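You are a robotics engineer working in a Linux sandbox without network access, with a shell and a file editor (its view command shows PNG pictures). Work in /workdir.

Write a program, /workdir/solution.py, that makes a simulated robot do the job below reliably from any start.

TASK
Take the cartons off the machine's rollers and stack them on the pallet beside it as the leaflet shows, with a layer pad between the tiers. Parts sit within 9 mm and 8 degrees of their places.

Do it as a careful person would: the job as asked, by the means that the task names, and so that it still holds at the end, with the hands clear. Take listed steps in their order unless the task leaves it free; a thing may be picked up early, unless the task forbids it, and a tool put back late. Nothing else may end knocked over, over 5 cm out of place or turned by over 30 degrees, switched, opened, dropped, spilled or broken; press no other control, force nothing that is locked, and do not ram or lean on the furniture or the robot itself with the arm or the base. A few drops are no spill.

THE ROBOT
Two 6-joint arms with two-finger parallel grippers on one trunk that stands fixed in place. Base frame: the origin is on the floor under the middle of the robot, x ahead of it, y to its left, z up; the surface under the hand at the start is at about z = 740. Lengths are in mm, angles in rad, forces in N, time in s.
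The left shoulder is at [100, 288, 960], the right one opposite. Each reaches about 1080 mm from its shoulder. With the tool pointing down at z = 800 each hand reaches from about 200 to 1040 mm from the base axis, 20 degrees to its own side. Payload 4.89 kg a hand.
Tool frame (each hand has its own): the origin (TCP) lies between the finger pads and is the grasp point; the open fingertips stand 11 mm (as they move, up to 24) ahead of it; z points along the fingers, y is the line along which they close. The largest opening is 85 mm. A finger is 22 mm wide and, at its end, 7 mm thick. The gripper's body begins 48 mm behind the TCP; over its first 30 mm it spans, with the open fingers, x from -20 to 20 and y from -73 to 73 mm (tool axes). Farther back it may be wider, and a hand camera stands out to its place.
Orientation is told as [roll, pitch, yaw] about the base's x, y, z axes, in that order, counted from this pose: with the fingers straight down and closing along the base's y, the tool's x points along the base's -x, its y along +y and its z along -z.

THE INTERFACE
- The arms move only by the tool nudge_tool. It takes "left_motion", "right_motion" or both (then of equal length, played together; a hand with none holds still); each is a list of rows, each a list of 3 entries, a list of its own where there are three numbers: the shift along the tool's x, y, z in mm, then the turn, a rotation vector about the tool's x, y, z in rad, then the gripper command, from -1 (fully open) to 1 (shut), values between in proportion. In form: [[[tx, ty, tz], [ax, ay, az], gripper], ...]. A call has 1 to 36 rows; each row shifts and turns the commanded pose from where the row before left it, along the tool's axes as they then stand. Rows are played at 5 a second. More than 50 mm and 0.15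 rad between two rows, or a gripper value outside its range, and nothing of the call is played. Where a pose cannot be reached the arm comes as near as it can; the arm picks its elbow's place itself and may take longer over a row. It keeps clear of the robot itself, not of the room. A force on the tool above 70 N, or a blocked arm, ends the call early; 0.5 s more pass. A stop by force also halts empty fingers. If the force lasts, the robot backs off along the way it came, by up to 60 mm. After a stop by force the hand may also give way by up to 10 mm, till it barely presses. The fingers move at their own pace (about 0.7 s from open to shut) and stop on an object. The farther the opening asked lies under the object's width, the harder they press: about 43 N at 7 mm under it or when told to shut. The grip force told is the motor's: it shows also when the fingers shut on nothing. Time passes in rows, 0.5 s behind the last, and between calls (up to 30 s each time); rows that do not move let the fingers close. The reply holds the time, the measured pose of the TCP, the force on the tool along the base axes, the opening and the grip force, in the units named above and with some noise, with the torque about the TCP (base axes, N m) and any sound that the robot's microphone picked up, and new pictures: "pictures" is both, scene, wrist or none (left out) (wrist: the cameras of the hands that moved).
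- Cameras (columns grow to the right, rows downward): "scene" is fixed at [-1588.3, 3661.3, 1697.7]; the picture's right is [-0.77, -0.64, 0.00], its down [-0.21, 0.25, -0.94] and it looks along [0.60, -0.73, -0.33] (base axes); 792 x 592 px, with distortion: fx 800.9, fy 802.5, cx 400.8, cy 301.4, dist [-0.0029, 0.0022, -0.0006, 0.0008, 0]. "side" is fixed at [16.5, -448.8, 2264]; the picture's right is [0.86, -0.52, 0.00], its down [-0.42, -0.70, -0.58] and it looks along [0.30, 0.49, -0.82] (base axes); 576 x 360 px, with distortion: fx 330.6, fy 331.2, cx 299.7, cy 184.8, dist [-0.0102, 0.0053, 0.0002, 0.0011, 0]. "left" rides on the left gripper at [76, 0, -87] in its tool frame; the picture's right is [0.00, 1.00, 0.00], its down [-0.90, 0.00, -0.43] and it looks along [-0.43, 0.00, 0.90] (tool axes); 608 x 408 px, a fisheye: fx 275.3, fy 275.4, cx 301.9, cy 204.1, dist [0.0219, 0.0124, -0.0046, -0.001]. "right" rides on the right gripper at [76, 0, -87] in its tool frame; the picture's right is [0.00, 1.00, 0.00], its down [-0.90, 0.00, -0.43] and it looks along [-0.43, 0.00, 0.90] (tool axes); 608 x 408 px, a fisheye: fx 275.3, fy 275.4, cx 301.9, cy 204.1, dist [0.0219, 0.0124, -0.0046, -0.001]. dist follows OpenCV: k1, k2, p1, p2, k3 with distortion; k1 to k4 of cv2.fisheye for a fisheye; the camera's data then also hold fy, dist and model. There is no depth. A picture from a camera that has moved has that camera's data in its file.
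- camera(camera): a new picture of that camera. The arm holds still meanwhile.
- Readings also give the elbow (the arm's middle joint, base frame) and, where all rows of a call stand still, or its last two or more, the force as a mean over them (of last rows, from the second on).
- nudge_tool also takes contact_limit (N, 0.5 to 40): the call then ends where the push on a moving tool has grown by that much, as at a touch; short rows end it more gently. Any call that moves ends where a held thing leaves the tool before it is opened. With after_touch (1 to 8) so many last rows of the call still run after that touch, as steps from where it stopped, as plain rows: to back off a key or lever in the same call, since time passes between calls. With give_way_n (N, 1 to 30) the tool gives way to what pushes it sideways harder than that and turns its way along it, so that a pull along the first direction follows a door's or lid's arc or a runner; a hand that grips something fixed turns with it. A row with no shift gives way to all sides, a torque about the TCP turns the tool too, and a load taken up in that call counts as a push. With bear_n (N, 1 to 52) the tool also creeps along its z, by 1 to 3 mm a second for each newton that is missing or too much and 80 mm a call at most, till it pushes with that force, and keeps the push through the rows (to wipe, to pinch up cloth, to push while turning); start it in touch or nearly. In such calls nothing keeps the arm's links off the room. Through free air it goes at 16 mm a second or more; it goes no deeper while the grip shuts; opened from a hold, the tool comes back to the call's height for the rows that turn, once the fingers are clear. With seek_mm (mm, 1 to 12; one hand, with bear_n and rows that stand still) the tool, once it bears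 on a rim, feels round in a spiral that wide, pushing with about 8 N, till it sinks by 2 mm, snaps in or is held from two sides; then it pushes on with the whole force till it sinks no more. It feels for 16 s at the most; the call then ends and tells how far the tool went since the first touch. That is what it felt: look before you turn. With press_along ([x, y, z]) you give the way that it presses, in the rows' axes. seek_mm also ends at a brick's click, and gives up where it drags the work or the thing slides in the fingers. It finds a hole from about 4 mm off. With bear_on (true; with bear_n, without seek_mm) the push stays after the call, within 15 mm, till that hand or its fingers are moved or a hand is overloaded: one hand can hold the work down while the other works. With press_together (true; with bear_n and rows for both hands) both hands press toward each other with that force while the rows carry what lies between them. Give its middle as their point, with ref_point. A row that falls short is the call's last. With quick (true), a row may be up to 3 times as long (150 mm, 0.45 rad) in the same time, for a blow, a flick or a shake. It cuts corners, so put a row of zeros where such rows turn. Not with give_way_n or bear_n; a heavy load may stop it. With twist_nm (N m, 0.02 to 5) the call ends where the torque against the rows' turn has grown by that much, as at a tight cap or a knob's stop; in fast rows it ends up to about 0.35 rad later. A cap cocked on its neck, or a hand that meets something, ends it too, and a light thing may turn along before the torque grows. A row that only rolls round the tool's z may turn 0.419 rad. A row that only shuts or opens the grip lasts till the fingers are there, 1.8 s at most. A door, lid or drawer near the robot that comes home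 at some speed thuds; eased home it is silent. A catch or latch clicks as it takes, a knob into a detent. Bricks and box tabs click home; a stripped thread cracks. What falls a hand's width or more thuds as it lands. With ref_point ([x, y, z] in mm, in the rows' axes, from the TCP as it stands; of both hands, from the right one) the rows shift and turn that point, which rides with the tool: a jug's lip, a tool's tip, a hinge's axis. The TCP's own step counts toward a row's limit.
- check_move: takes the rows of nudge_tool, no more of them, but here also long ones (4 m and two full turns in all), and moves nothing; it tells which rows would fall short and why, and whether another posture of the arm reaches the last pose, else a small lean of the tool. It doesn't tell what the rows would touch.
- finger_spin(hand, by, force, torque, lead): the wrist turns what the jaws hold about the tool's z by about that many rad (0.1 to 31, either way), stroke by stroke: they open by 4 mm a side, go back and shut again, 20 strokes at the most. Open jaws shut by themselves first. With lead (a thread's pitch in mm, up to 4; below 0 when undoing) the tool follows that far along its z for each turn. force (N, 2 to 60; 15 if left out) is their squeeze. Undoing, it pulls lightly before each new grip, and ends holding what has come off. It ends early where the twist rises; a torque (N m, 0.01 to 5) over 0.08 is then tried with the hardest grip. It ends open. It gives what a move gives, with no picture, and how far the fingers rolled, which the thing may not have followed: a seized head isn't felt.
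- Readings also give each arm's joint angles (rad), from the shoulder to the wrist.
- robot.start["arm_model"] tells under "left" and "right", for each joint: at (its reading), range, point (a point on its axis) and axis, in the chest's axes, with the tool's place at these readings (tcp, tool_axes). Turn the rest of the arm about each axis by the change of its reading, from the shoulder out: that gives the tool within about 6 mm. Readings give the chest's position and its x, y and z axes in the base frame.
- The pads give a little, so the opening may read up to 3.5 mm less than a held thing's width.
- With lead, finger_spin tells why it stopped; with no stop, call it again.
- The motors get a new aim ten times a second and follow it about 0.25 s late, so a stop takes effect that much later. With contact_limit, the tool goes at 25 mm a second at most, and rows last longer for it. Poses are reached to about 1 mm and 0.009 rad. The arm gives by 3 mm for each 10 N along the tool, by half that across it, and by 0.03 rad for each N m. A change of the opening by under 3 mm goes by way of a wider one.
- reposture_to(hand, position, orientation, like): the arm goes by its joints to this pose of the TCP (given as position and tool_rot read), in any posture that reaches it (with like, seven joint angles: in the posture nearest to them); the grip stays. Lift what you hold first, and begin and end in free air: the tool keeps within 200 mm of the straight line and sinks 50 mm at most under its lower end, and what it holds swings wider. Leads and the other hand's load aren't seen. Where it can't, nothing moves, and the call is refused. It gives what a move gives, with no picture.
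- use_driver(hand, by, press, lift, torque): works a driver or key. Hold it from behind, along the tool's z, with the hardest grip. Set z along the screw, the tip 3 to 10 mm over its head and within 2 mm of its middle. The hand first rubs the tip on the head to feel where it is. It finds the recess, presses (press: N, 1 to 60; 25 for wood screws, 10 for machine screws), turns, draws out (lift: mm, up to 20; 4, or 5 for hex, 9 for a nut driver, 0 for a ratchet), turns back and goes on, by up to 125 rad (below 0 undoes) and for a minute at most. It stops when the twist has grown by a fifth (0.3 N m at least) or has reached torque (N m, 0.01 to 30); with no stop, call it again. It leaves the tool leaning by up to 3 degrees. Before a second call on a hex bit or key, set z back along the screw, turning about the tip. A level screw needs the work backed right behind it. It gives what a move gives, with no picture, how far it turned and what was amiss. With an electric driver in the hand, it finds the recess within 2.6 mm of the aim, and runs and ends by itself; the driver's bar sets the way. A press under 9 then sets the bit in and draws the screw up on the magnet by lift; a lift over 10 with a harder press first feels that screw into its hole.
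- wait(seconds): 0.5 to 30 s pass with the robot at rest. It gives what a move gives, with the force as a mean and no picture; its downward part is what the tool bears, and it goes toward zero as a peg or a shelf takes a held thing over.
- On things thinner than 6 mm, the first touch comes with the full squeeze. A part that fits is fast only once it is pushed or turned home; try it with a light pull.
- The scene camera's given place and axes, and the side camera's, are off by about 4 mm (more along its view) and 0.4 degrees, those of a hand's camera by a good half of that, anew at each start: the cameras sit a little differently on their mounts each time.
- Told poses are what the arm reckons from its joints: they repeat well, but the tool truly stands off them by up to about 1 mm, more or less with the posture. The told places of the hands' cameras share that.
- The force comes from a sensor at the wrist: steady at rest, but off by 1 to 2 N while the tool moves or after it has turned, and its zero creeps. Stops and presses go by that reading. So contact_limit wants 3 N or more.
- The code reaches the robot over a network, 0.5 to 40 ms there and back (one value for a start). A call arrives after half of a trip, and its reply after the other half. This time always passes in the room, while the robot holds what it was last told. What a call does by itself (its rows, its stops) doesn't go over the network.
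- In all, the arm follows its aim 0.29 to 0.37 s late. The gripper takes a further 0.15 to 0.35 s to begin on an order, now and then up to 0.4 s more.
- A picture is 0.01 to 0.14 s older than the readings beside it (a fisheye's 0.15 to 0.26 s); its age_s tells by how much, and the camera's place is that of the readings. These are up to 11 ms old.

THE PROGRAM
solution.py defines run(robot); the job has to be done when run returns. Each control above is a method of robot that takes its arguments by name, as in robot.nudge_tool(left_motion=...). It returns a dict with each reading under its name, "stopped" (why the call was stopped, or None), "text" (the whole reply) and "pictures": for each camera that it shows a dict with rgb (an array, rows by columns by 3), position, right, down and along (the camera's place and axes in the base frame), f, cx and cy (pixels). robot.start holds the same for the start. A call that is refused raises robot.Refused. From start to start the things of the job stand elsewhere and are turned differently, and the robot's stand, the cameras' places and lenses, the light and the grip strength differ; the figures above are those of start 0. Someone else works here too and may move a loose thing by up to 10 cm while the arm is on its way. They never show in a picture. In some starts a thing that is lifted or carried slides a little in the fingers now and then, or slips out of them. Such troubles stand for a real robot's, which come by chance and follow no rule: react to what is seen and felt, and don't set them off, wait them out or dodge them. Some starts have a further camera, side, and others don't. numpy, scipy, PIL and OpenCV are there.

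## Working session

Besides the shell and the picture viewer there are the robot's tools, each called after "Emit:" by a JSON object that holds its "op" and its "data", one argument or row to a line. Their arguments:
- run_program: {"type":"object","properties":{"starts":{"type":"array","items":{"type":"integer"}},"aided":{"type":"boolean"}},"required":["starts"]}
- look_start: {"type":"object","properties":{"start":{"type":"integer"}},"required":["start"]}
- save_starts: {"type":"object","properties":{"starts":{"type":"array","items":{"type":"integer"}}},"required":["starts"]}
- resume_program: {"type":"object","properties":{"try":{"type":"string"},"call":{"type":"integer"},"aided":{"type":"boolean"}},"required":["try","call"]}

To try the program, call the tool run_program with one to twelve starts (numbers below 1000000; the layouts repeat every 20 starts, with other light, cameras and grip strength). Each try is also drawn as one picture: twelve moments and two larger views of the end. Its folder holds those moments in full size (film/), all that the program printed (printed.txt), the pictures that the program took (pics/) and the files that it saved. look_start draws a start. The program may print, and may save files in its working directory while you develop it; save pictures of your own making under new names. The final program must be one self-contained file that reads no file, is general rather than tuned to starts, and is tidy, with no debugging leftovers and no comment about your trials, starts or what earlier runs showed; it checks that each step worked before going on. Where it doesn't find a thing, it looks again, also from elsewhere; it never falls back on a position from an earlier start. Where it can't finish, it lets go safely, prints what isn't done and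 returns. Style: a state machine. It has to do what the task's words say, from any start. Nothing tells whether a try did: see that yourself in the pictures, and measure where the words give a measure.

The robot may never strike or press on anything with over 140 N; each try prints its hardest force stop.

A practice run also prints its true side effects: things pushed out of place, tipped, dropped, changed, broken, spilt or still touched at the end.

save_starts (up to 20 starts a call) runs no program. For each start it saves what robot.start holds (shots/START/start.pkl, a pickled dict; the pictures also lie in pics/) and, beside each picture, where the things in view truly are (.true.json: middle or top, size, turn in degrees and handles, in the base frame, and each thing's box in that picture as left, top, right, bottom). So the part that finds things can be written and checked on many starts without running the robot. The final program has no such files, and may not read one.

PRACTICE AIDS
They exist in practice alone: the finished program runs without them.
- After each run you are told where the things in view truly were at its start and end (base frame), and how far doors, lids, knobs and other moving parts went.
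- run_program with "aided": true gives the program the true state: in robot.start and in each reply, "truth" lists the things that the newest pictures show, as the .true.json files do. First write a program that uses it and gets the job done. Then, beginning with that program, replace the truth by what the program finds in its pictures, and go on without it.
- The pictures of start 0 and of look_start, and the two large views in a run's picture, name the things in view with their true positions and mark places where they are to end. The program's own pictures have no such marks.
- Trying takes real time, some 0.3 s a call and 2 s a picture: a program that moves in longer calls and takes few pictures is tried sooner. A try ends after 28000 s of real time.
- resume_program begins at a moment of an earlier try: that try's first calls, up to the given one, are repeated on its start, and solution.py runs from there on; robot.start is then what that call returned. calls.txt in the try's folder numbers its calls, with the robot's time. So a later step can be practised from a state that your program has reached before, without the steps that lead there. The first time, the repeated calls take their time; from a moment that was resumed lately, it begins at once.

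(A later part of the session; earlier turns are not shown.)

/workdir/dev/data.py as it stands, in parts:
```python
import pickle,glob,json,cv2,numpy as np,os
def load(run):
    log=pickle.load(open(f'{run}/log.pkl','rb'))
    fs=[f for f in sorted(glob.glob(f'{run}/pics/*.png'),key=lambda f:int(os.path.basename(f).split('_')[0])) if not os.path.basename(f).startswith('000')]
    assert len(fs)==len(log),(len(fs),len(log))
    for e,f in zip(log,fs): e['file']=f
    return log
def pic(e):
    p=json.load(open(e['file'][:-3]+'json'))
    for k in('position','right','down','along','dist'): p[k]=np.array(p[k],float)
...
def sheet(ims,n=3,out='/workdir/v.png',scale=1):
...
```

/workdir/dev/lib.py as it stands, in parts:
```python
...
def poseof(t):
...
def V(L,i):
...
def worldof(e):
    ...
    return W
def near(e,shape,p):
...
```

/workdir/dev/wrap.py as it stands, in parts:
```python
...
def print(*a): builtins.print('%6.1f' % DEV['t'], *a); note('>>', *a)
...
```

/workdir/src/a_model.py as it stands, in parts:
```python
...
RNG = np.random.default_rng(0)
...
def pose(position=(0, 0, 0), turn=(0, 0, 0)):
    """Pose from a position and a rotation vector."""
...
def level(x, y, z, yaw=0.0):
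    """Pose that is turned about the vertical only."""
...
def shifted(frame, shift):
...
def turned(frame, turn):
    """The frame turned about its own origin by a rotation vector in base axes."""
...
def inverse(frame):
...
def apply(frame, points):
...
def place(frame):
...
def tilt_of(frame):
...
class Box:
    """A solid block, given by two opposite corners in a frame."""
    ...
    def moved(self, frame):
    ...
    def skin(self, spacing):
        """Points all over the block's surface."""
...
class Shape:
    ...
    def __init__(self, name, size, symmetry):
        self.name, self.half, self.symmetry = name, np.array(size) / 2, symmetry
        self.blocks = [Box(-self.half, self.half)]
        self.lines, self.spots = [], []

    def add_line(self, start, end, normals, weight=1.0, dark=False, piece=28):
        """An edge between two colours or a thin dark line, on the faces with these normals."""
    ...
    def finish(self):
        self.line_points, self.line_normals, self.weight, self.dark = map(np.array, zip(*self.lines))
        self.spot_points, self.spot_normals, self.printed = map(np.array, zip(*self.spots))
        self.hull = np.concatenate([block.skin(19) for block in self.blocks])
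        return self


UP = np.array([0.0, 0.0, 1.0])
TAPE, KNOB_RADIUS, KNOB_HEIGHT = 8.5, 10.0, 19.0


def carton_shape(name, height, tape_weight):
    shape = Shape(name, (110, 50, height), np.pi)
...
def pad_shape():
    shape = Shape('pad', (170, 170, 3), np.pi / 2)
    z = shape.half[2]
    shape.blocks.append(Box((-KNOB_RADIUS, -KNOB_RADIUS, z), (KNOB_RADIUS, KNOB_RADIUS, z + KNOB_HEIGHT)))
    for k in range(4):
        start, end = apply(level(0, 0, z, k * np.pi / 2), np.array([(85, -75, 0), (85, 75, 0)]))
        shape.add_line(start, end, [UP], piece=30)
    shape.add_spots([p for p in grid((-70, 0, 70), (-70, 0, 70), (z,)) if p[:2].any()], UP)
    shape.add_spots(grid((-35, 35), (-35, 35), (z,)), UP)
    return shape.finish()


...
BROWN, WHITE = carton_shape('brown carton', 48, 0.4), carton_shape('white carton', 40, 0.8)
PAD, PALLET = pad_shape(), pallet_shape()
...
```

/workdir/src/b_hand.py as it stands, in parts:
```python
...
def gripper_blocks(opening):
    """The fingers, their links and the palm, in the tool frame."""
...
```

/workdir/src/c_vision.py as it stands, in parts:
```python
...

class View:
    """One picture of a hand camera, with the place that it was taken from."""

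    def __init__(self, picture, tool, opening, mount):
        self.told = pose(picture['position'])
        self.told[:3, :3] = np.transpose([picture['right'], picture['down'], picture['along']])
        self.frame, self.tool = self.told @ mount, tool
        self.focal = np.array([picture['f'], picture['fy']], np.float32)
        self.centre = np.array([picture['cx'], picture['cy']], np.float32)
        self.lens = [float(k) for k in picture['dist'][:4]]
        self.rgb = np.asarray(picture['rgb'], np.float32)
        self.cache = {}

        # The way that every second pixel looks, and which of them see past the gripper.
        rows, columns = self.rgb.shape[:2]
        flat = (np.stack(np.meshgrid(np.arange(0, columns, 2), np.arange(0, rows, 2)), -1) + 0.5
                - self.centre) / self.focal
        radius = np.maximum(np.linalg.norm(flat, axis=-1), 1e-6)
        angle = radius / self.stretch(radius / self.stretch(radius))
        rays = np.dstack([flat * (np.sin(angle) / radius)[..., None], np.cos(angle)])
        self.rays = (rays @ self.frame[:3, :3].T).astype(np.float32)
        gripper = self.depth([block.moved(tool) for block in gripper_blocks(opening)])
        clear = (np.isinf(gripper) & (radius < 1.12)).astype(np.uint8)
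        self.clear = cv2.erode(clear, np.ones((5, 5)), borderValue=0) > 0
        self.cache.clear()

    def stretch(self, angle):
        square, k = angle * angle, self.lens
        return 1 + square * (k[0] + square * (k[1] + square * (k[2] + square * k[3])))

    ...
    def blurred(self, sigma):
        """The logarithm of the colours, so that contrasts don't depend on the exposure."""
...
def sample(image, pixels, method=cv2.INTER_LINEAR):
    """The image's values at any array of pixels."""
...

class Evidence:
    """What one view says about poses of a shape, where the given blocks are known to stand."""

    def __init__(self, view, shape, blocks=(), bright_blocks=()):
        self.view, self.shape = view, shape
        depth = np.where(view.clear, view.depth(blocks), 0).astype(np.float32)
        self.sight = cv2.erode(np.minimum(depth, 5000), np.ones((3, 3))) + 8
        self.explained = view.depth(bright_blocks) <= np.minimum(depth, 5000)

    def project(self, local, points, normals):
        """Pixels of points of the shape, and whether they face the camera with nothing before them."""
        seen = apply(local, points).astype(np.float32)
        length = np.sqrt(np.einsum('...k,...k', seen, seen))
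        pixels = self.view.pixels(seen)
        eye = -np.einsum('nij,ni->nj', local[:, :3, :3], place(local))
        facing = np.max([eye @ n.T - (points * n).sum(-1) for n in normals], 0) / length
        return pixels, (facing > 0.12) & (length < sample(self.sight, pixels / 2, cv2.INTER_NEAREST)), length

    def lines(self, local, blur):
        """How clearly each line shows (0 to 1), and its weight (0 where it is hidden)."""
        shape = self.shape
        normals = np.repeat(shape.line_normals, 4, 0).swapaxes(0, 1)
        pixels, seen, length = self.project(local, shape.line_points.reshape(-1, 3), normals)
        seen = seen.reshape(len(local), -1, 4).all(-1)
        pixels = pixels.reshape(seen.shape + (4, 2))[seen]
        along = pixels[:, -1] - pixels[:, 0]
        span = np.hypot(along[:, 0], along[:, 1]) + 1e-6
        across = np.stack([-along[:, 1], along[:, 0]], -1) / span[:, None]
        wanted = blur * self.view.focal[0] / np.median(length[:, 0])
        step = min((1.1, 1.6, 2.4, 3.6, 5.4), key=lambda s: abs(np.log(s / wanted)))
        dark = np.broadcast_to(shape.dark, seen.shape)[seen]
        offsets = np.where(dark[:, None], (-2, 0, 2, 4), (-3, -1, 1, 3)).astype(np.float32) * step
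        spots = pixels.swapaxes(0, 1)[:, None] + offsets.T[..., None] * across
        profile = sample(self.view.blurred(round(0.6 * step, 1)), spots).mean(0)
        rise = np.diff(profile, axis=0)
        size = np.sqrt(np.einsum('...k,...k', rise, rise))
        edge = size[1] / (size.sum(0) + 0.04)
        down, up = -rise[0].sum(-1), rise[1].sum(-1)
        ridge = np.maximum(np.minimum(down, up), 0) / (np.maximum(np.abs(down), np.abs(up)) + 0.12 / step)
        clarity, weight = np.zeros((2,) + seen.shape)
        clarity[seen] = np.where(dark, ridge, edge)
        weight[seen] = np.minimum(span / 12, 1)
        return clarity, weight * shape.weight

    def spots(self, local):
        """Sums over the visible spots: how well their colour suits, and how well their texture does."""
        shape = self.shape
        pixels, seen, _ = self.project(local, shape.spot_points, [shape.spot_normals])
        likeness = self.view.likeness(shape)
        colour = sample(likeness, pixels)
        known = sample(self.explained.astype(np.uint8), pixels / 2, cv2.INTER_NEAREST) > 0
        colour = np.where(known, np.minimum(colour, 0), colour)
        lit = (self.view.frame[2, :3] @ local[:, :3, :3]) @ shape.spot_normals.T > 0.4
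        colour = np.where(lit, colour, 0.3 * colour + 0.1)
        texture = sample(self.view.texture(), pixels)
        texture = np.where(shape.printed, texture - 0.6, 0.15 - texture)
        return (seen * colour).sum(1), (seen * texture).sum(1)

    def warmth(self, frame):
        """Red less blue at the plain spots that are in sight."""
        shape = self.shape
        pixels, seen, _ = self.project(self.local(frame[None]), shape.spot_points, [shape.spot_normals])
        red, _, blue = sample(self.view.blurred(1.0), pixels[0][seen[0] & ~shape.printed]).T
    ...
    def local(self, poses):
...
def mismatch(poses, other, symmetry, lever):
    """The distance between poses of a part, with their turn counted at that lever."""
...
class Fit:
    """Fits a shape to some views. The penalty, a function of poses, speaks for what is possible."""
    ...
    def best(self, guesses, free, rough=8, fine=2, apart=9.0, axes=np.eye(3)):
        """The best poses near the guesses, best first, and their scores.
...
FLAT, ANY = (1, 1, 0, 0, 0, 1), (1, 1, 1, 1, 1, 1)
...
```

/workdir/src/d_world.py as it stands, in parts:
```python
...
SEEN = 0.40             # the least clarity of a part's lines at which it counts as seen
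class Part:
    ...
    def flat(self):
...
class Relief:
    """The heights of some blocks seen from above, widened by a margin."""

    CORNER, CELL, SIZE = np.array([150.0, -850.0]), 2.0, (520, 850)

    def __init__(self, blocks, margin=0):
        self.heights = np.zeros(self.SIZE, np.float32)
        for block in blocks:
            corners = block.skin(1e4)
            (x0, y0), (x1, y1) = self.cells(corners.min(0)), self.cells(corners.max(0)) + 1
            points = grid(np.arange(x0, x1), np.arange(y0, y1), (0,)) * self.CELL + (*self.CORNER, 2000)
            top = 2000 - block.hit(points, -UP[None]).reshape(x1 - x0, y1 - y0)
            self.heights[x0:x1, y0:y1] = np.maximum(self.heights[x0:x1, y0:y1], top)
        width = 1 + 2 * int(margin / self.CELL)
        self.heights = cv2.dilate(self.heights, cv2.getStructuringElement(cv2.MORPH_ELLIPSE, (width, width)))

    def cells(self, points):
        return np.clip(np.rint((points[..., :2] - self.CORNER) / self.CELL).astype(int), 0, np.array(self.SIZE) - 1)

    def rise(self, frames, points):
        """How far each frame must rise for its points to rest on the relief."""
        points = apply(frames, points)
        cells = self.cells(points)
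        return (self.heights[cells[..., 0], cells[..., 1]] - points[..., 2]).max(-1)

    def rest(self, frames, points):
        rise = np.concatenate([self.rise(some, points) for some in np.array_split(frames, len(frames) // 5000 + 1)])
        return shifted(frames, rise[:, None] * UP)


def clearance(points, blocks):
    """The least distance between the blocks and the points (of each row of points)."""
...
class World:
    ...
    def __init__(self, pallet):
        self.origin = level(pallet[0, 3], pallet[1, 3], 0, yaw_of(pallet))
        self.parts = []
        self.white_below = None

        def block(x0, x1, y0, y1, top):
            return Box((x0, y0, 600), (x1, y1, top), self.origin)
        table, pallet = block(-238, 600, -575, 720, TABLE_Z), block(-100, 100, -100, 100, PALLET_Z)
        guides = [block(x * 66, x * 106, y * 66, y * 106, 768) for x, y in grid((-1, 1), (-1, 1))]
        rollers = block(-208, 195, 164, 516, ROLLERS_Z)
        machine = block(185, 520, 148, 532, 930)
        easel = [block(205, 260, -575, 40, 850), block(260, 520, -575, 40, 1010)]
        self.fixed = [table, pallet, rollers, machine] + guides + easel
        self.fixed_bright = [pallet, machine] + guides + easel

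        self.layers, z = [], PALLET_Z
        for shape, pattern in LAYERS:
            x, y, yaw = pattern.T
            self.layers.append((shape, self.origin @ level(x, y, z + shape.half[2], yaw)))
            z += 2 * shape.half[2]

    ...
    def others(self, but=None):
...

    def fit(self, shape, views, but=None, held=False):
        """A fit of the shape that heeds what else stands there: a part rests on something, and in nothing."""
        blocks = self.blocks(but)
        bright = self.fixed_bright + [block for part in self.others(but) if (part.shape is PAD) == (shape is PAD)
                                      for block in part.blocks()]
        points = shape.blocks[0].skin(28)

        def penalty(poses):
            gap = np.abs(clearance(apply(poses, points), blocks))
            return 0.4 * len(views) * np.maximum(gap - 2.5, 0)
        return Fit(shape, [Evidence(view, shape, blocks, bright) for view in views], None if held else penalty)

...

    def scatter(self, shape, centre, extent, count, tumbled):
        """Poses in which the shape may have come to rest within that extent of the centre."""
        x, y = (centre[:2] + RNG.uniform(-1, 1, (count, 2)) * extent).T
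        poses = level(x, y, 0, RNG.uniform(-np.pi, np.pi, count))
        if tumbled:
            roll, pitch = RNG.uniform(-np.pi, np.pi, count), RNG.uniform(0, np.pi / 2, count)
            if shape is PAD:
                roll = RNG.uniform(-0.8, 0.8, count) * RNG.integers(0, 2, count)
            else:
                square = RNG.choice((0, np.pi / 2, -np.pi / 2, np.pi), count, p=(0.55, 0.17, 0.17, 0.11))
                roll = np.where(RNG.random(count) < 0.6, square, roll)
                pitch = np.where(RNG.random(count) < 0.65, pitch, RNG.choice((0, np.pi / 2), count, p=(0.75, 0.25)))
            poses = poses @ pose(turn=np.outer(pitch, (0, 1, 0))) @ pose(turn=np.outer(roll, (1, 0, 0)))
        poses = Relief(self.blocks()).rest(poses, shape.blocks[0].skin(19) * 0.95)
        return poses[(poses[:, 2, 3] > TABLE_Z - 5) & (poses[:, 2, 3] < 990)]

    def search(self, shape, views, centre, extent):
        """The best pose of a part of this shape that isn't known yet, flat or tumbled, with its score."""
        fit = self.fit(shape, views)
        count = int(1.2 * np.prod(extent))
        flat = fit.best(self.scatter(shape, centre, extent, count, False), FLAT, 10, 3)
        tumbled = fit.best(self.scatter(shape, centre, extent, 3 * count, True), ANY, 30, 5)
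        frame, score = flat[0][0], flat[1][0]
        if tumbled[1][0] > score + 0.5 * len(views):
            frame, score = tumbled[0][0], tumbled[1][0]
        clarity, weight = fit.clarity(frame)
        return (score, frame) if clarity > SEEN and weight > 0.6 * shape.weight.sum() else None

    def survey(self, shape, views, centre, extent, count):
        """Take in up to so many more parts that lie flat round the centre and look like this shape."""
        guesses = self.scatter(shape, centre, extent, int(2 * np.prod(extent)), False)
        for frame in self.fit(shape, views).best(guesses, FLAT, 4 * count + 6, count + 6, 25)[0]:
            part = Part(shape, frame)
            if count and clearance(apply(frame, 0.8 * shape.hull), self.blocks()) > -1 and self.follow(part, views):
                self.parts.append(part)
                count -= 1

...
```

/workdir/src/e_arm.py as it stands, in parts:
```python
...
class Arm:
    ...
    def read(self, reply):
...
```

View /workdir/v.png

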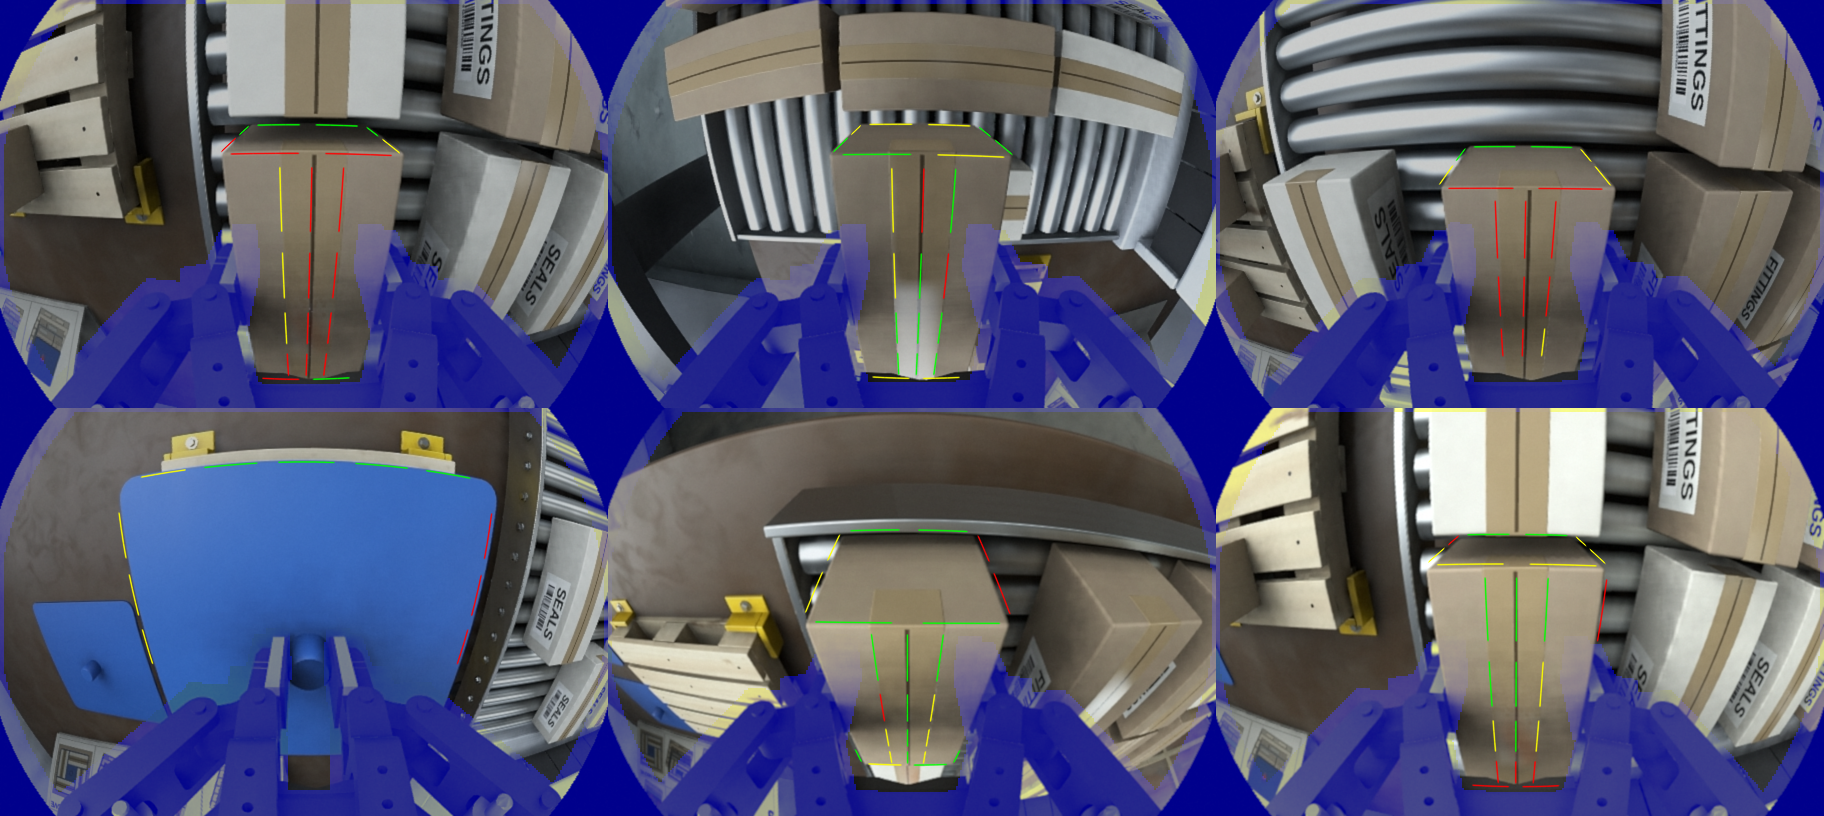

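```bash
cd /workdir && awk '$1>140' runs/011_start109/out.txt | grep -vE "True" | cut -c1-200 | head -24; echo; awk '$1>300' runs/011_start100/out.txt | grep -vE "True" | cut -c1-170 | head -22; cat > /tmp/t.py <<'E'
exec(open('/workdir/dev/lib.py').read())
L=load('runs/011_start109'); print([(i,e['tag']) for i,e in enumerate(L)][20:32])
sheet([pic(L[i])['rgb'][:,:,::-1] for i in range(22,31)],3,scale=0.8)
E
python3 /tmp/t.py
```

```text
 142.6   hold 22 1.2 [ 0.1  0.2 11.1] pitch -8.3 err [ 0.3  0.1 -1.5] yaw -0.2 tilt 0/0
 142.6 CARRY call 74 cpu 38
 147.7   hold 23 104.9 [12.1  0.7 -4.5] pitch 80.9 err [ 1.1 12.7 12.1] yaw 0.6 tilt 107/0
 147.7 >> The brown carton has slid in the fingers.
 147.7 CARRY call 77 cpu 38
 150.8   hold 24 2.2 [13.8  0.7 -5.6] pitch 80.1 err [ 0.1 14.8 13.3] yaw 0.2 tilt 108/0
 150.8 SET_DOWN call 80 cpu 39
 153.1   dz -9.4
 153.1 RELEASE call 81 cpu 39
 155.8 INSPECT call 83 cpu 39
 156.8 CHOOSE call 85 cpu 40
 156.8 SEARCH call 85 cpu 40
 176.8   follow [26, 27, 28, 29] False brown [119.9 214.1 814.8] yaw 1 tilt 0 moved 0.0 cl 0.27/112 err [22.2 -0.1 -1.2] yaw 0.4 tilt 0/0
 176.8   search [26, 27, 28, 29] brown carton ('20.8', 'brown [ 65.3 213.4 863.5] yaw 90 tilt 2', 'cl 0.50/101', 'err [-0.4 -0.6 -0.5] yaw 0.2 tilt 2/0')
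 176.8   search [26, 27, 28, 29] brown carton None
 176.8 CHOOSE call 97 cpu 48
 176.8 SEARCH call 97 cpu 48
 203.9   search [30, 31, 32, 33] brown carton None
 227.0   search [34, 35, 36, 37] brown carton None
 250.4   search [38, 39, 40, 41] brown carton None
 273.3   search [42, 43, 44, 45] brown carton None
 295.9   search [46, 47, 48, 49] brown carton None
 319.4   search [50, 51, 52, 53] brown carton None
 342.7   search [54, 55, 56, 57] brown carton ('10.9', 'brown [  0.1 -10.5 802.6] yaw 90 tilt 179', 'cl 0.43/75', 'err [ -66.1 -224.4  -61.4] yaw 0.4 tilt 179/0')

 301.1 INSPECT call 197 cpu 55
 302.1 CHOOSE call 199 cpu 55
 302.1 CHECK right hand would fall short: row 1, 2, 3, 4 (row 1: the arm would meet the other arm; short by 82.0 mm and 0.0 rad; no clear posture reaches the last pose fr
 302.1 CHECK right hand would fall short: row 1, 2, 3, 4, 5 (row 1: the arm would meet the other arm; short by 82.0 mm and 0.0 rad; no clear posture reaches the last pose
 302.1 CHECK right hand would fall short: row 2, 3, 4, 5, 6 (row 2: the arm would meet the other arm; short by 82.0 mm and 0.209 rad; no clear posture reaches the last po
 302.1 CHECK right hand would fall short: row 2, 3, 4, 5, 6 (row 2: the arm would meet the other arm; short by 82.0 mm and 0.209 rad; no clear posture reaches the last po
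 302.1 CHECK right hand would fall short: row 1, 2, 3, 4, 5 (row 1: the arm would meet the other arm; short by 82.0 mm and 0.0 rad; no clear posture reaches the last pose
 302.1 CHECK right hand would fall short: row 2, 3, 4, 5 (row 2: the arm would meet the other arm; short by 82.0 mm and 0.209 rad; no clear posture reaches the last pose 
 302.1 CHECK right hand would fall short: row 2, 3, 4, 5, 6, 7, 8 (row 2: the arm would meet the other arm; short by 82.0 mm and 0.209 rad; no clear posture reaches the l
 302.1 CHECK right hand would fall short: row 1, 2, 3, 4 (row 1: the arm would meet the other arm; short by 82.0 mm and 0.105 rad; no clear posture reaches the last pose 
 302.1 CHECK right hand would fall short: row 1, 2, 3, 4, 5 (row 1: the arm would meet the other arm; short by 82.0 mm and 0.105 rad; no clear posture reaches the last po
 302.1 CHECK right hand would fall short: row 2, 3, 4, 5, 6, 7, 8 (row 2: the arm would meet the other arm; short by 82.0 mm and 0.209 rad; no clear posture reaches the l
 302.1 CHECK right hand would fall short: row 2, 3, 4, 5 (row 2: the arm would meet the other arm; short by 82.0 mm and 0.209 rad; no clear posture reaches the last pose 
 302.1 CHECK right hand would fall short: row 1, 2, 3, 4, 5 (row 1: the arm would meet the other arm; short by 82.0 mm and 0.105 rad; no clear posture reaches the last po
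 302.1 CHECK right hand would fall short: row 1, 2, 3, 4 (row 1: the arm would meet the other arm; short by 82.0 mm and 0.105 rad; no clear posture reaches the last pose 
 302.1 CHECK right hand would fall short: row 1, 2, 3 (row 1: the arm would meet the other arm; short by 82.0 mm and 0.0 rad; another posture of the arm reaches the last 
 302.1 CHECK right hand would fall short: row 1, 2, 3 (row 1: the arm would meet the other arm; short by 82.0 mm and 0.0 rad; another posture of the arm reaches the last 
 302.1 CHECK right hand would fall short: row 1, 2, 3 (row 1: the arm would meet the other arm; short by 82.0 mm and 0.0 rad; another posture of the arm reaches the last 
 302.1 CHECK right hand would fall short: row 1, 2, 3 (row 1: the arm would meet the other arm; short by 82.0 mm and 0.0 rad; another posture of the arm reaches the last 
 302.1 CHECK right hand would fall short: row 1, 2, 3 (row 1: the arm would meet the other arm; short by 82.0 mm and 0.0 rad; another posture of the arm reaches the last 
 302.1 CHECK right hand would fall short: row 1, 2, 3 (row 1: the arm would meet the other arm; short by 82.0 mm and 0.0 rad; another posture of the arm reaches the last 
 302.1 CHECK right hand would fall short: row 1, 2, 3 (row 1: the arm would meet the other arm; short by 82.0 mm and 0.0 rad; another posture of the arm reaches the last 
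[(20, 'SEARCH'), (21, 'APPROACH'), (22, 'GRASP'), (23, 'CARRY'), (24, 'CARRY'), (25, 'INSPECT'), (26, 'SEARCH'), (27, 'SEARCH'), (28, 'SEARCH'), (29, 'SEARCH'), (30, 'SEARCH'), (31, 'SEARCH')]
```

View /workdir/v.png

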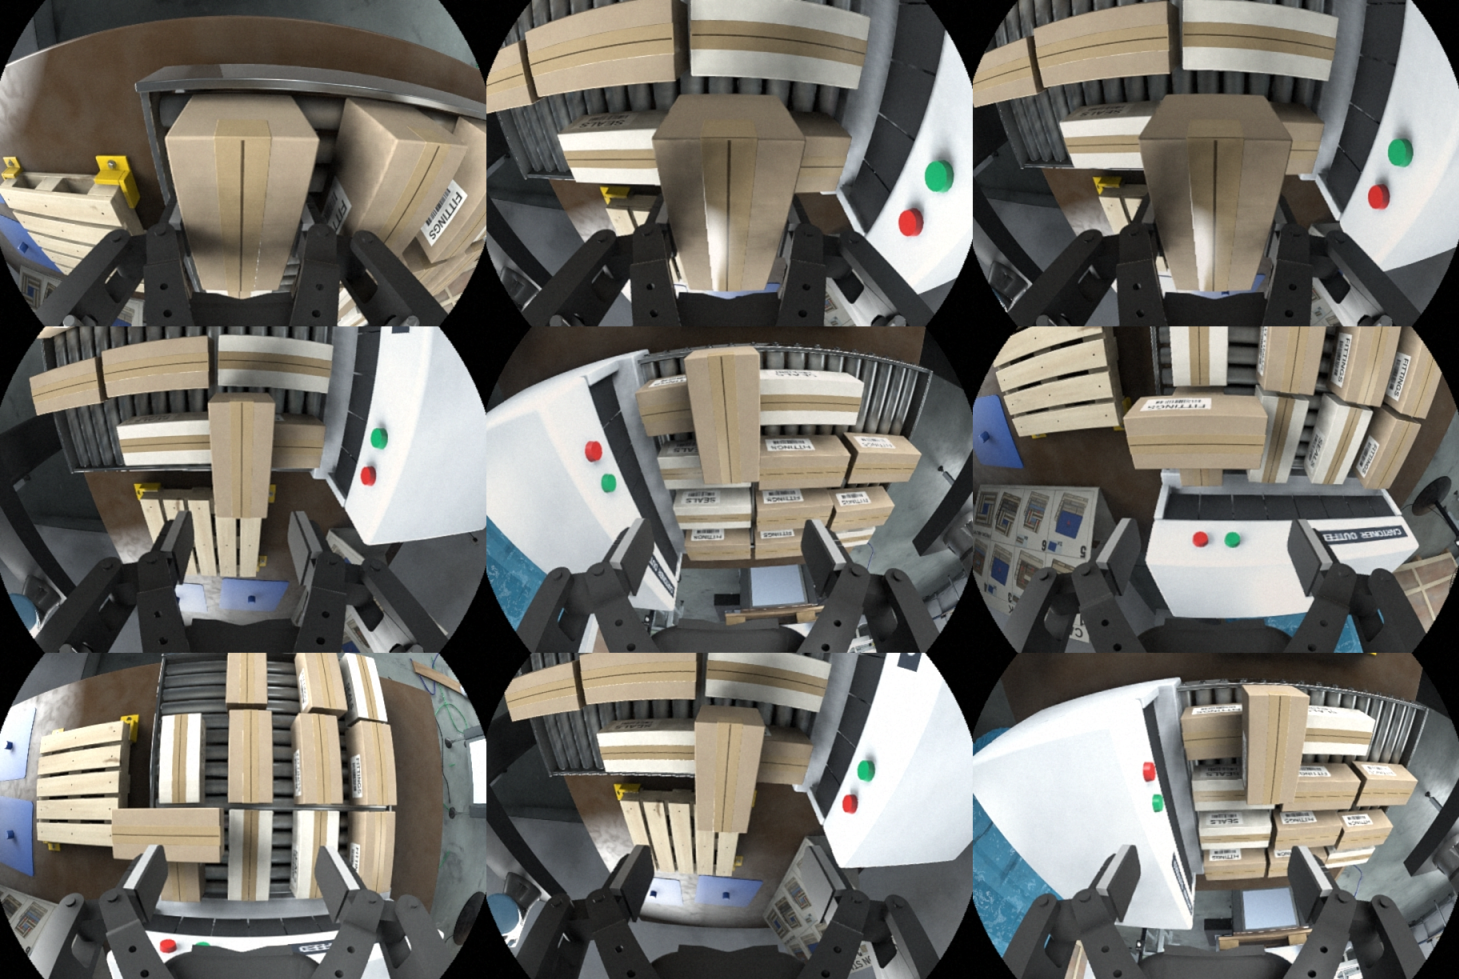

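```bash
cd /workdir && python3 - <<'E'
p='/workdir/src/c_vision.py'; s=open(p).read()
old=s[s.index("        gripper = self.depth("):s.index("    def stretch(")]
s=s.replace(old,'''        gripper = self.depth([block.moved(tool) for block in gripper_blocks(opening)])
        gripper = np.where(radius < 1.12, np.minimum(gripper, FAR), 0).astype(np.float32)
        self.sight = cv2.erode(gripper, np.ones((5, 5)), borderValue=0)
        self.clear = self.sight == FAR
        self.cache.clear()

''')
s=s.replace("# The way that every second pixel looks, and which of them see past the gripper.","# The way that every second pixel looks, and how far it sees before it meets the gripper.")
s=s.replace("class View:","FAR = 5000.0\n\n\nclass View:").replace("seeing\n\n\nFAR","seeing\n\nFAR")
old=s[s.index("class Evidence:"):s.index("    def spots(self")]
s=s.replace(old,'''class Evidence:
    """What one view says about poses of a shape, where the given blocks are known to stand."""

    def __init__(self, view, shape, blocks=(), bright_blocks=()):
        self.view, self.shape = view, shape
        depth = np.minimum(view.depth(blocks), FAR)
        self.sight = np.minimum(cv2.erode(depth, np.ones((3, 3))) + 8, view.sight + 2)
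        self.explained = (view.depth(bright_blocks) <= depth).astype(np.uint8)

    def ignore(self, shape, frame):
        """Leave out the pixels on the lines of a known thing, so that they aren't taken for another's."""
        pixels, seen, _ = self.project(self.local(frame[None]), *shape.samples())
        for line, visible in zip(pixels.reshape(-1, 4, 2), seen.reshape(-1, 4)):
            if visible.any():
                margin = 0.2 * (line[-1] - line[0])
                ends = np.rint(4 * (np.array([line[0] - margin, line[-1] + margin]) - 0.5)).astype(int)
                cv2.line(self.sight, ends[0].tolist(), ends[1].tolist(), 0, 2, shift=3)

    def project(self, local, points, normals):
        """Pixels of points of the shape, and whether they face the camera with nothing before them."""
        seen = apply(local.astype(np.float32), points.astype(np.float32))
        length = np.sqrt(np.einsum('...k,...k', seen, seen))
        pixels = self.view.pixels(seen)
        eye = -np.einsum('nij,ni->nj', local[:, :3, :3], place(local))
        facing = np.max([eye @ n.T - (points * n).sum(-1) for n in normals], 0) > 0.12 * length
        return pixels, facing & (length < sample(self.sight, pixels / 2 - 0.25, cv2.INTER_NEAREST)), length

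    def lines(self, local, blur):
        """How clearly each line shows (0 to 1), and its weight (0 where it is hidden)."""
        shape = self.shape
        pixels, seen, length = self.project(local, *shape.samples())
        seen = seen.reshape(len(local), -1, 4)
        used = seen.sum(-1) > 1
        pixels, seen = pixels.reshape(seen.shape + (2,))[used], seen[used].astype(np.float32)
        along = pixels[:, -1] - pixels[:, 0]
        span = np.hypot(along[:, 0], along[:, 1]) + 1e-6
        across = np.stack([-along[:, 1], along[:, 0]], -1) / span[:, None]
        wanted = blur * self.view.focal[0] / length.mean()
        step = min((1.1, 1.6, 2.4, 3.6, 5.4), key=lambda s: abs(np.log(s / wanted)))
        dark = np.broadcast_to(shape.dark, used.shape)[used]
        offsets = np.where(dark[:, None], (-2, 0, 2, 4), (-3, -1, 1, 3)).astype(np.float32) * step
        spots = pixels.swapaxes(0, 1)[:, None] + offsets.T[..., None] * across
        colours = sample(self.view.blurred(round(0.6 * step, 1)), spots)
        profile = (colours * (seen / seen.sum(1, keepdims=True)).T[:, None, :, None]).sum(0)
        rise = np.diff(profile, axis=0) @ shape.tint
        size = np.sqrt(np.einsum('...k,...k', rise, rise))
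        edge = size[1] / (size.sum(0) + 0.04)
        down, up = -rise[0].sum(-1), rise[1].sum(-1)
        ridge = np.maximum(np.minimum(down, up), 0) / (np.maximum(np.abs(down), np.abs(up)) + 0.12 / step)
        clarity, weight = np.zeros((2,) + used.shape)
        clarity[used] = np.where(dark, ridge, edge)
        weight[used] = np.minimum(span / 12, 1) * seen.mean(1)
        return clarity, weight * shape.weight

''')
s=s.replace("sample(self.explained.astype(np.uint8), pixels / 2,","sample(self.explained, pixels / 2,")
open(p,'w').write(s)

p='/workdir/src/a_model.py'; s=open(p).read()
s=s.replace("        self.lines, self.spots = [], []\n","        self.lines, self.spots = [], []\n        self.tint = np.eye(3, dtype=np.float32)     # the colour differences that its edges are told by\n")
s=s.replace("        return self\n\n\nUP",'''        return self

    def samples(self):
        """The points along the lines, and the normals of the two faces at each."""
        return self.line_points.reshape(-1, 3), np.repeat(self.line_normals, 4, 0).swapaxes(0, 1)


UP''')
s=s.replace("    shape.blocks.append(Box((-KNOB","    shape.tint = np.array([(-0.5, 0.03), (0, 0.03), (0.5, 0.03)], np.float32)\n    shape.blocks.append(Box((-KNOB")
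open(p,'w').write(s)

p='/workdir/src/d_world.py'; s=open(p).read()
old=s[s.index("    def fit(self, shape"):s.index("    def scatter(")]
s=s.replace(old,'''    def fit(self, shape, views, but=None, expected=None, resting=True):
        """A fit of the shape that heeds what else stands there, and leans to the expected pose."""
        blocks = self.blocks(but)
        bright = self.fixed_bright + [block for part in self.others(but) if (part.shape is PAD) == (shape is PAD)
                                      for block in part.blocks()]
        points = shape.blocks[0].skin(28)

        def penalty(poses):
            gap = clearance(apply(poses, points), blocks)
            result = 0.4 * len(views) * np.maximum((np.abs(gap) if resting else -gap) - 2.5, 0)
            if expected is not None:
                result += 0.4 * np.log1p((mismatch(poses, expected, shape.symmetry, 55) / 5) ** 2)
            return result
        return Fit(shape, [Evidence(view, shape, blocks, bright) for view in views], penalty)

    def in_sight(self, part, views):
        return self.fit(part.shape, views, part).clarity(part.frame)[1] > 0.25 * part.shape.weight.sum()

    def follow(self, part, views):
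        """The pose at which the part is seen close to where it was, or None."""
        fit = self.fit(part.shape, views, part, part.frame)
        x, y, yaw = RNG.normal(0, (9, 4, 0.05), (300, 3)).T * (np.arange(300) > 0)
        guesses = turned(shifted(part.frame, np.outer(x, part.frame[:3, 0]) * (1, 1, 0)
                                 + np.outer(y, np.cross(UP, part.frame[:3, 0]))), np.outer(yaw, UP))
        frame = fit.best(guesses, FLAT if part.flat() or len(views) == 1 else ANY, 3, 1)[0][0]
        return frame if fit.clarity(frame)[0] > SEEN else None

    def follow_in_hand(self, part, view, hold):
        """The pose of a held part that may have slid or swung between the fingers, or None."""
        spread = np.repeat([(2, 0, 2, 0, 0.04, 0), (7, 0, 6, 0, 0.2, 0), (22, 0, 14, 0, 0.7, 0)], (100, 400, 2000), 0)
        free = (1, 0.2, 1, 0.1, 1, 0.1)
        if part.shape is PAD:
            spread, free = spread * (0.3, 0, 0.4, 0, 0.7, 0) + (0, 0, 0, 0, 0, 0.1), (1, 0.2, 1, 0.1, 0.7, 0.7)
        steps = RNG.normal(0, spread)
        pinch = view.tool @ pose((0, 0, 10))
        guesses = pinch @ pose(steps[:, :3], steps[:, 3:]) @ inverse(pinch) @ view.tool @ hold
        fit = self.fit(part.shape, [view], part, view.tool @ hold, resting=False)
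        frame = fit.best(guesses, free, 8, 3, axes=view.tool[:3, :3])[0][0]
        return frame if fit.clarity(frame)[0] > SEEN else None

''')
s=s.replace('''        width = 1 + 2 * int(margin / self.CELL)
        self.heights = cv2.dilate(self.heights, cv2.getStructuringElement(cv2.MORPH_ELLIPSE, (width, width)))''','''        disc = cv2.getStructuringElement(cv2.MORPH_ELLIPSE, (1 + 2 * int(abs(margin) / self.CELL),) * 2)
        self.heights = (cv2.dilate if margin > 0 else cv2.erode)(self.heights, disc)''')
s=s.replace("widened by a margin.","widened (or narrowed) by a margin.")
s=s.replace("Relief(self.blocks()).rest(poses, shape.blocks[0].skin(19) * 0.95)","Relief(self.blocks(), -2).rest(poses, shape.blocks[0].skin(19))")
s=s.replace('''        fit = self.fit(shape, views)
        count = int(1.2''','''        fit = self.fit(shape, views)
        for evidence in fit.evidence:
            for known in [self.pallet] + self.others():
                evidence.ignore(known.shape, known.frame)
        count = int(1.2''')
s=s.replace("        self.parts = []\n","        self.pallet, self.parts = Part(PALLET, pallet), []\n",1)
old=s[s.index("    def survey("):]
s=s.replace(old,'''    def survey(self, shapes, views, centre, extent, count):
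        """Take in up to so many more parts that lie flat round the centre and look like one of the shapes."""
        found = []
        for shape in shapes:
            guesses = self.scatter(shape, centre, extent, int(1.5 * np.prod(extent)), False)
            poses, scores = self.fit(shape, views).best(guesses, FLAT, 2 * count + 8, count + 4, 25)
            found += [(score, Part(shape, frame)) for frame, score in zip(poses, scores)]
        for _, part in sorted(found, key=lambda entry: -entry[0]):
            if count and clearance(apply(part.frame, 0.8 * part.shape.hull), self.blocks()) > -1:
                part.frame = self.follow(part, views)
                if part.frame is not None:
                    self.parts.append(part)
                    count -= 1

    def sort_cartons(self, views):
        """Tell the white cartons from the brown ones, which are in the majority and look warmer."""
        cartons = [part for part in self.parts if part.shape is not PAD]
        warmth = [self.fit(part.shape, views, part).warmth(part.frame) for part in cartons]
        self.white_below = np.percentile(warmth, 70) - 0.07
        for part, value in zip(cartons, warmth):
            shape = WHITE if value < self.white_below else BROWN
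            part.shape, part.frame = shape, shifted(part.frame, (shape.half - part.shape.half) * UP)


''')
open(p,'w').write(s)
E
cat > dev/bench_hold.py <<'E'
exec(open('/workdir/dev/lib.py').read())
for r in sys.argv[1:]:
    L=load(r); E=[]; last=None; t0=time.time()
    for i,e in enumerate(L):
        if not e['held']: continue
        W=worldof(e); part=W.parts[e['held'][0]]; v=V(L,i); t=near(e,part.shape,e['p']); T=poseof(t)
        if e['tag']=='GRASP': last=inverse(v.tool)@T; last=last@level(0,0,0,0); last[1,3]=0
        f=W.follow_in_hand(part,v,last)
        if f is None: print(i,'NONE'); continue
        d=v.tool[:3,:3].T@(place(f)-place(T)); tl=np.degrees(tilt_of(f)); cl=W.fit(part.shape,[v],part).clarity(f)
        E.append(np.r_[d,tl-t['tilt'],cl[0],part.shape is PAD])
        if np.abs(d).max()>2.5 or abs(tl-t['tilt'])>1.8: print(' ',i,e['tag'],part.shape.name,d,'tilt %.1f/%d'%(tl,t['tilt']),'cl %.2f/%.0f'%cl)
    E=np.array(E)
    for k in (0,1):
        A=E[E[:,5]==k]
        if len(A): print(r,'pad' if k else 'carton',len(A),'mean',A[:,:4].mean(0),'std',A[:,:4].std(0),'mincl %.2f'%A[:,4].min(),'%.2fs'%((time.time()-t0)/len(E)))
E
python3 dev/bench_hold.py runs/011_start100 runs/011_start109 & python3 dev/bench_hold.py runs/011_start105 runs/011_start104 > /tmp/o2; wait; cat /tmp/o2
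```

```text
  30 CARRY brown carton [-0.2 -0.3  2.5] tilt 3.0/4 cl 0.62/26
  45 CARRY brown carton [8.7 1.7 1. ] tilt 0.7/1 cl 0.66/27
runs/011_start100 carton 18 mean [ 0.5  0.1  1.3 -0. ] std [2.  0.8 0.7 0.5] mincl 0.52 0.44s
runs/011_start100 pad 4 mean [ 0.2  1.4 -0.9  0.2] std [0.3 0.4 0.5 0.3] mincl 0.59 0.44s
  23 CARRY brown carton [-0.5  0.6  2.5] tilt 0.5/0 cl 0.54/27
runs/011_start109 carton 3 mean [-0.3  0.2  2.3  0.3] std [0.3 0.3 0.3 0.1] mincl 0.54 0.36s
  46 CARRY brown carton [9.4 0.9 0.5] tilt 1.3/1 cl 0.65/26
  65 CARRY brown carton [-0.2  0.5  2.6] tilt 0.8/0 cl 0.61/26
  71 CARRY brown carton [0.1 0.2 2.7] tilt 1.8/1 cl 0.71/27
  96 CARRY white carton [ 0.1 -0.1  3. ] tilt 1.2/1 cl 0.65/29
  99 GRASP white carton [-0.6  0.2  2.7] tilt 0.9/0 cl 0.71/30
  110 CARRY white carton [-0.5 -0.   2.6] tilt 0.7/0 cl 0.64/30
runs/011_start105 carton 37 mean [-0.   0.5  1.3  0.2] std [1.6 0.4 1.  0.5] mincl 0.58 0.41s
runs/011_start105 pad 13 mean [ 0.3  0.5 -0.4  0. ] std [0.4 0.4 0.7 0.5] mincl 0.50 0.41s
  27 GRASP brown carton [7.3 0.1 1.4] tilt 0.4/0 cl 0.66/22
  45 GRASP brown carton [6.7 0.4 1. ] tilt 1.5/0 cl 0.66/22
  126 CARRY brown carton [-1.   1.1  2.6] tilt 0.6/1 cl 0.61/27
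  190 GRASP brown carton [-1.5  0.5  2.8] tilt 0.6/0 cl 0.60/27
  196 GRASP brown carton [7.3 0.7 2. ] tilt 0.4/0 cl 0.62/27
runs/011_start104 carton 41 mean [-0.2  0.7  1.7  0.6] std [2.3 0.3 0.4 0.5] mincl 0.47 0.32s
```

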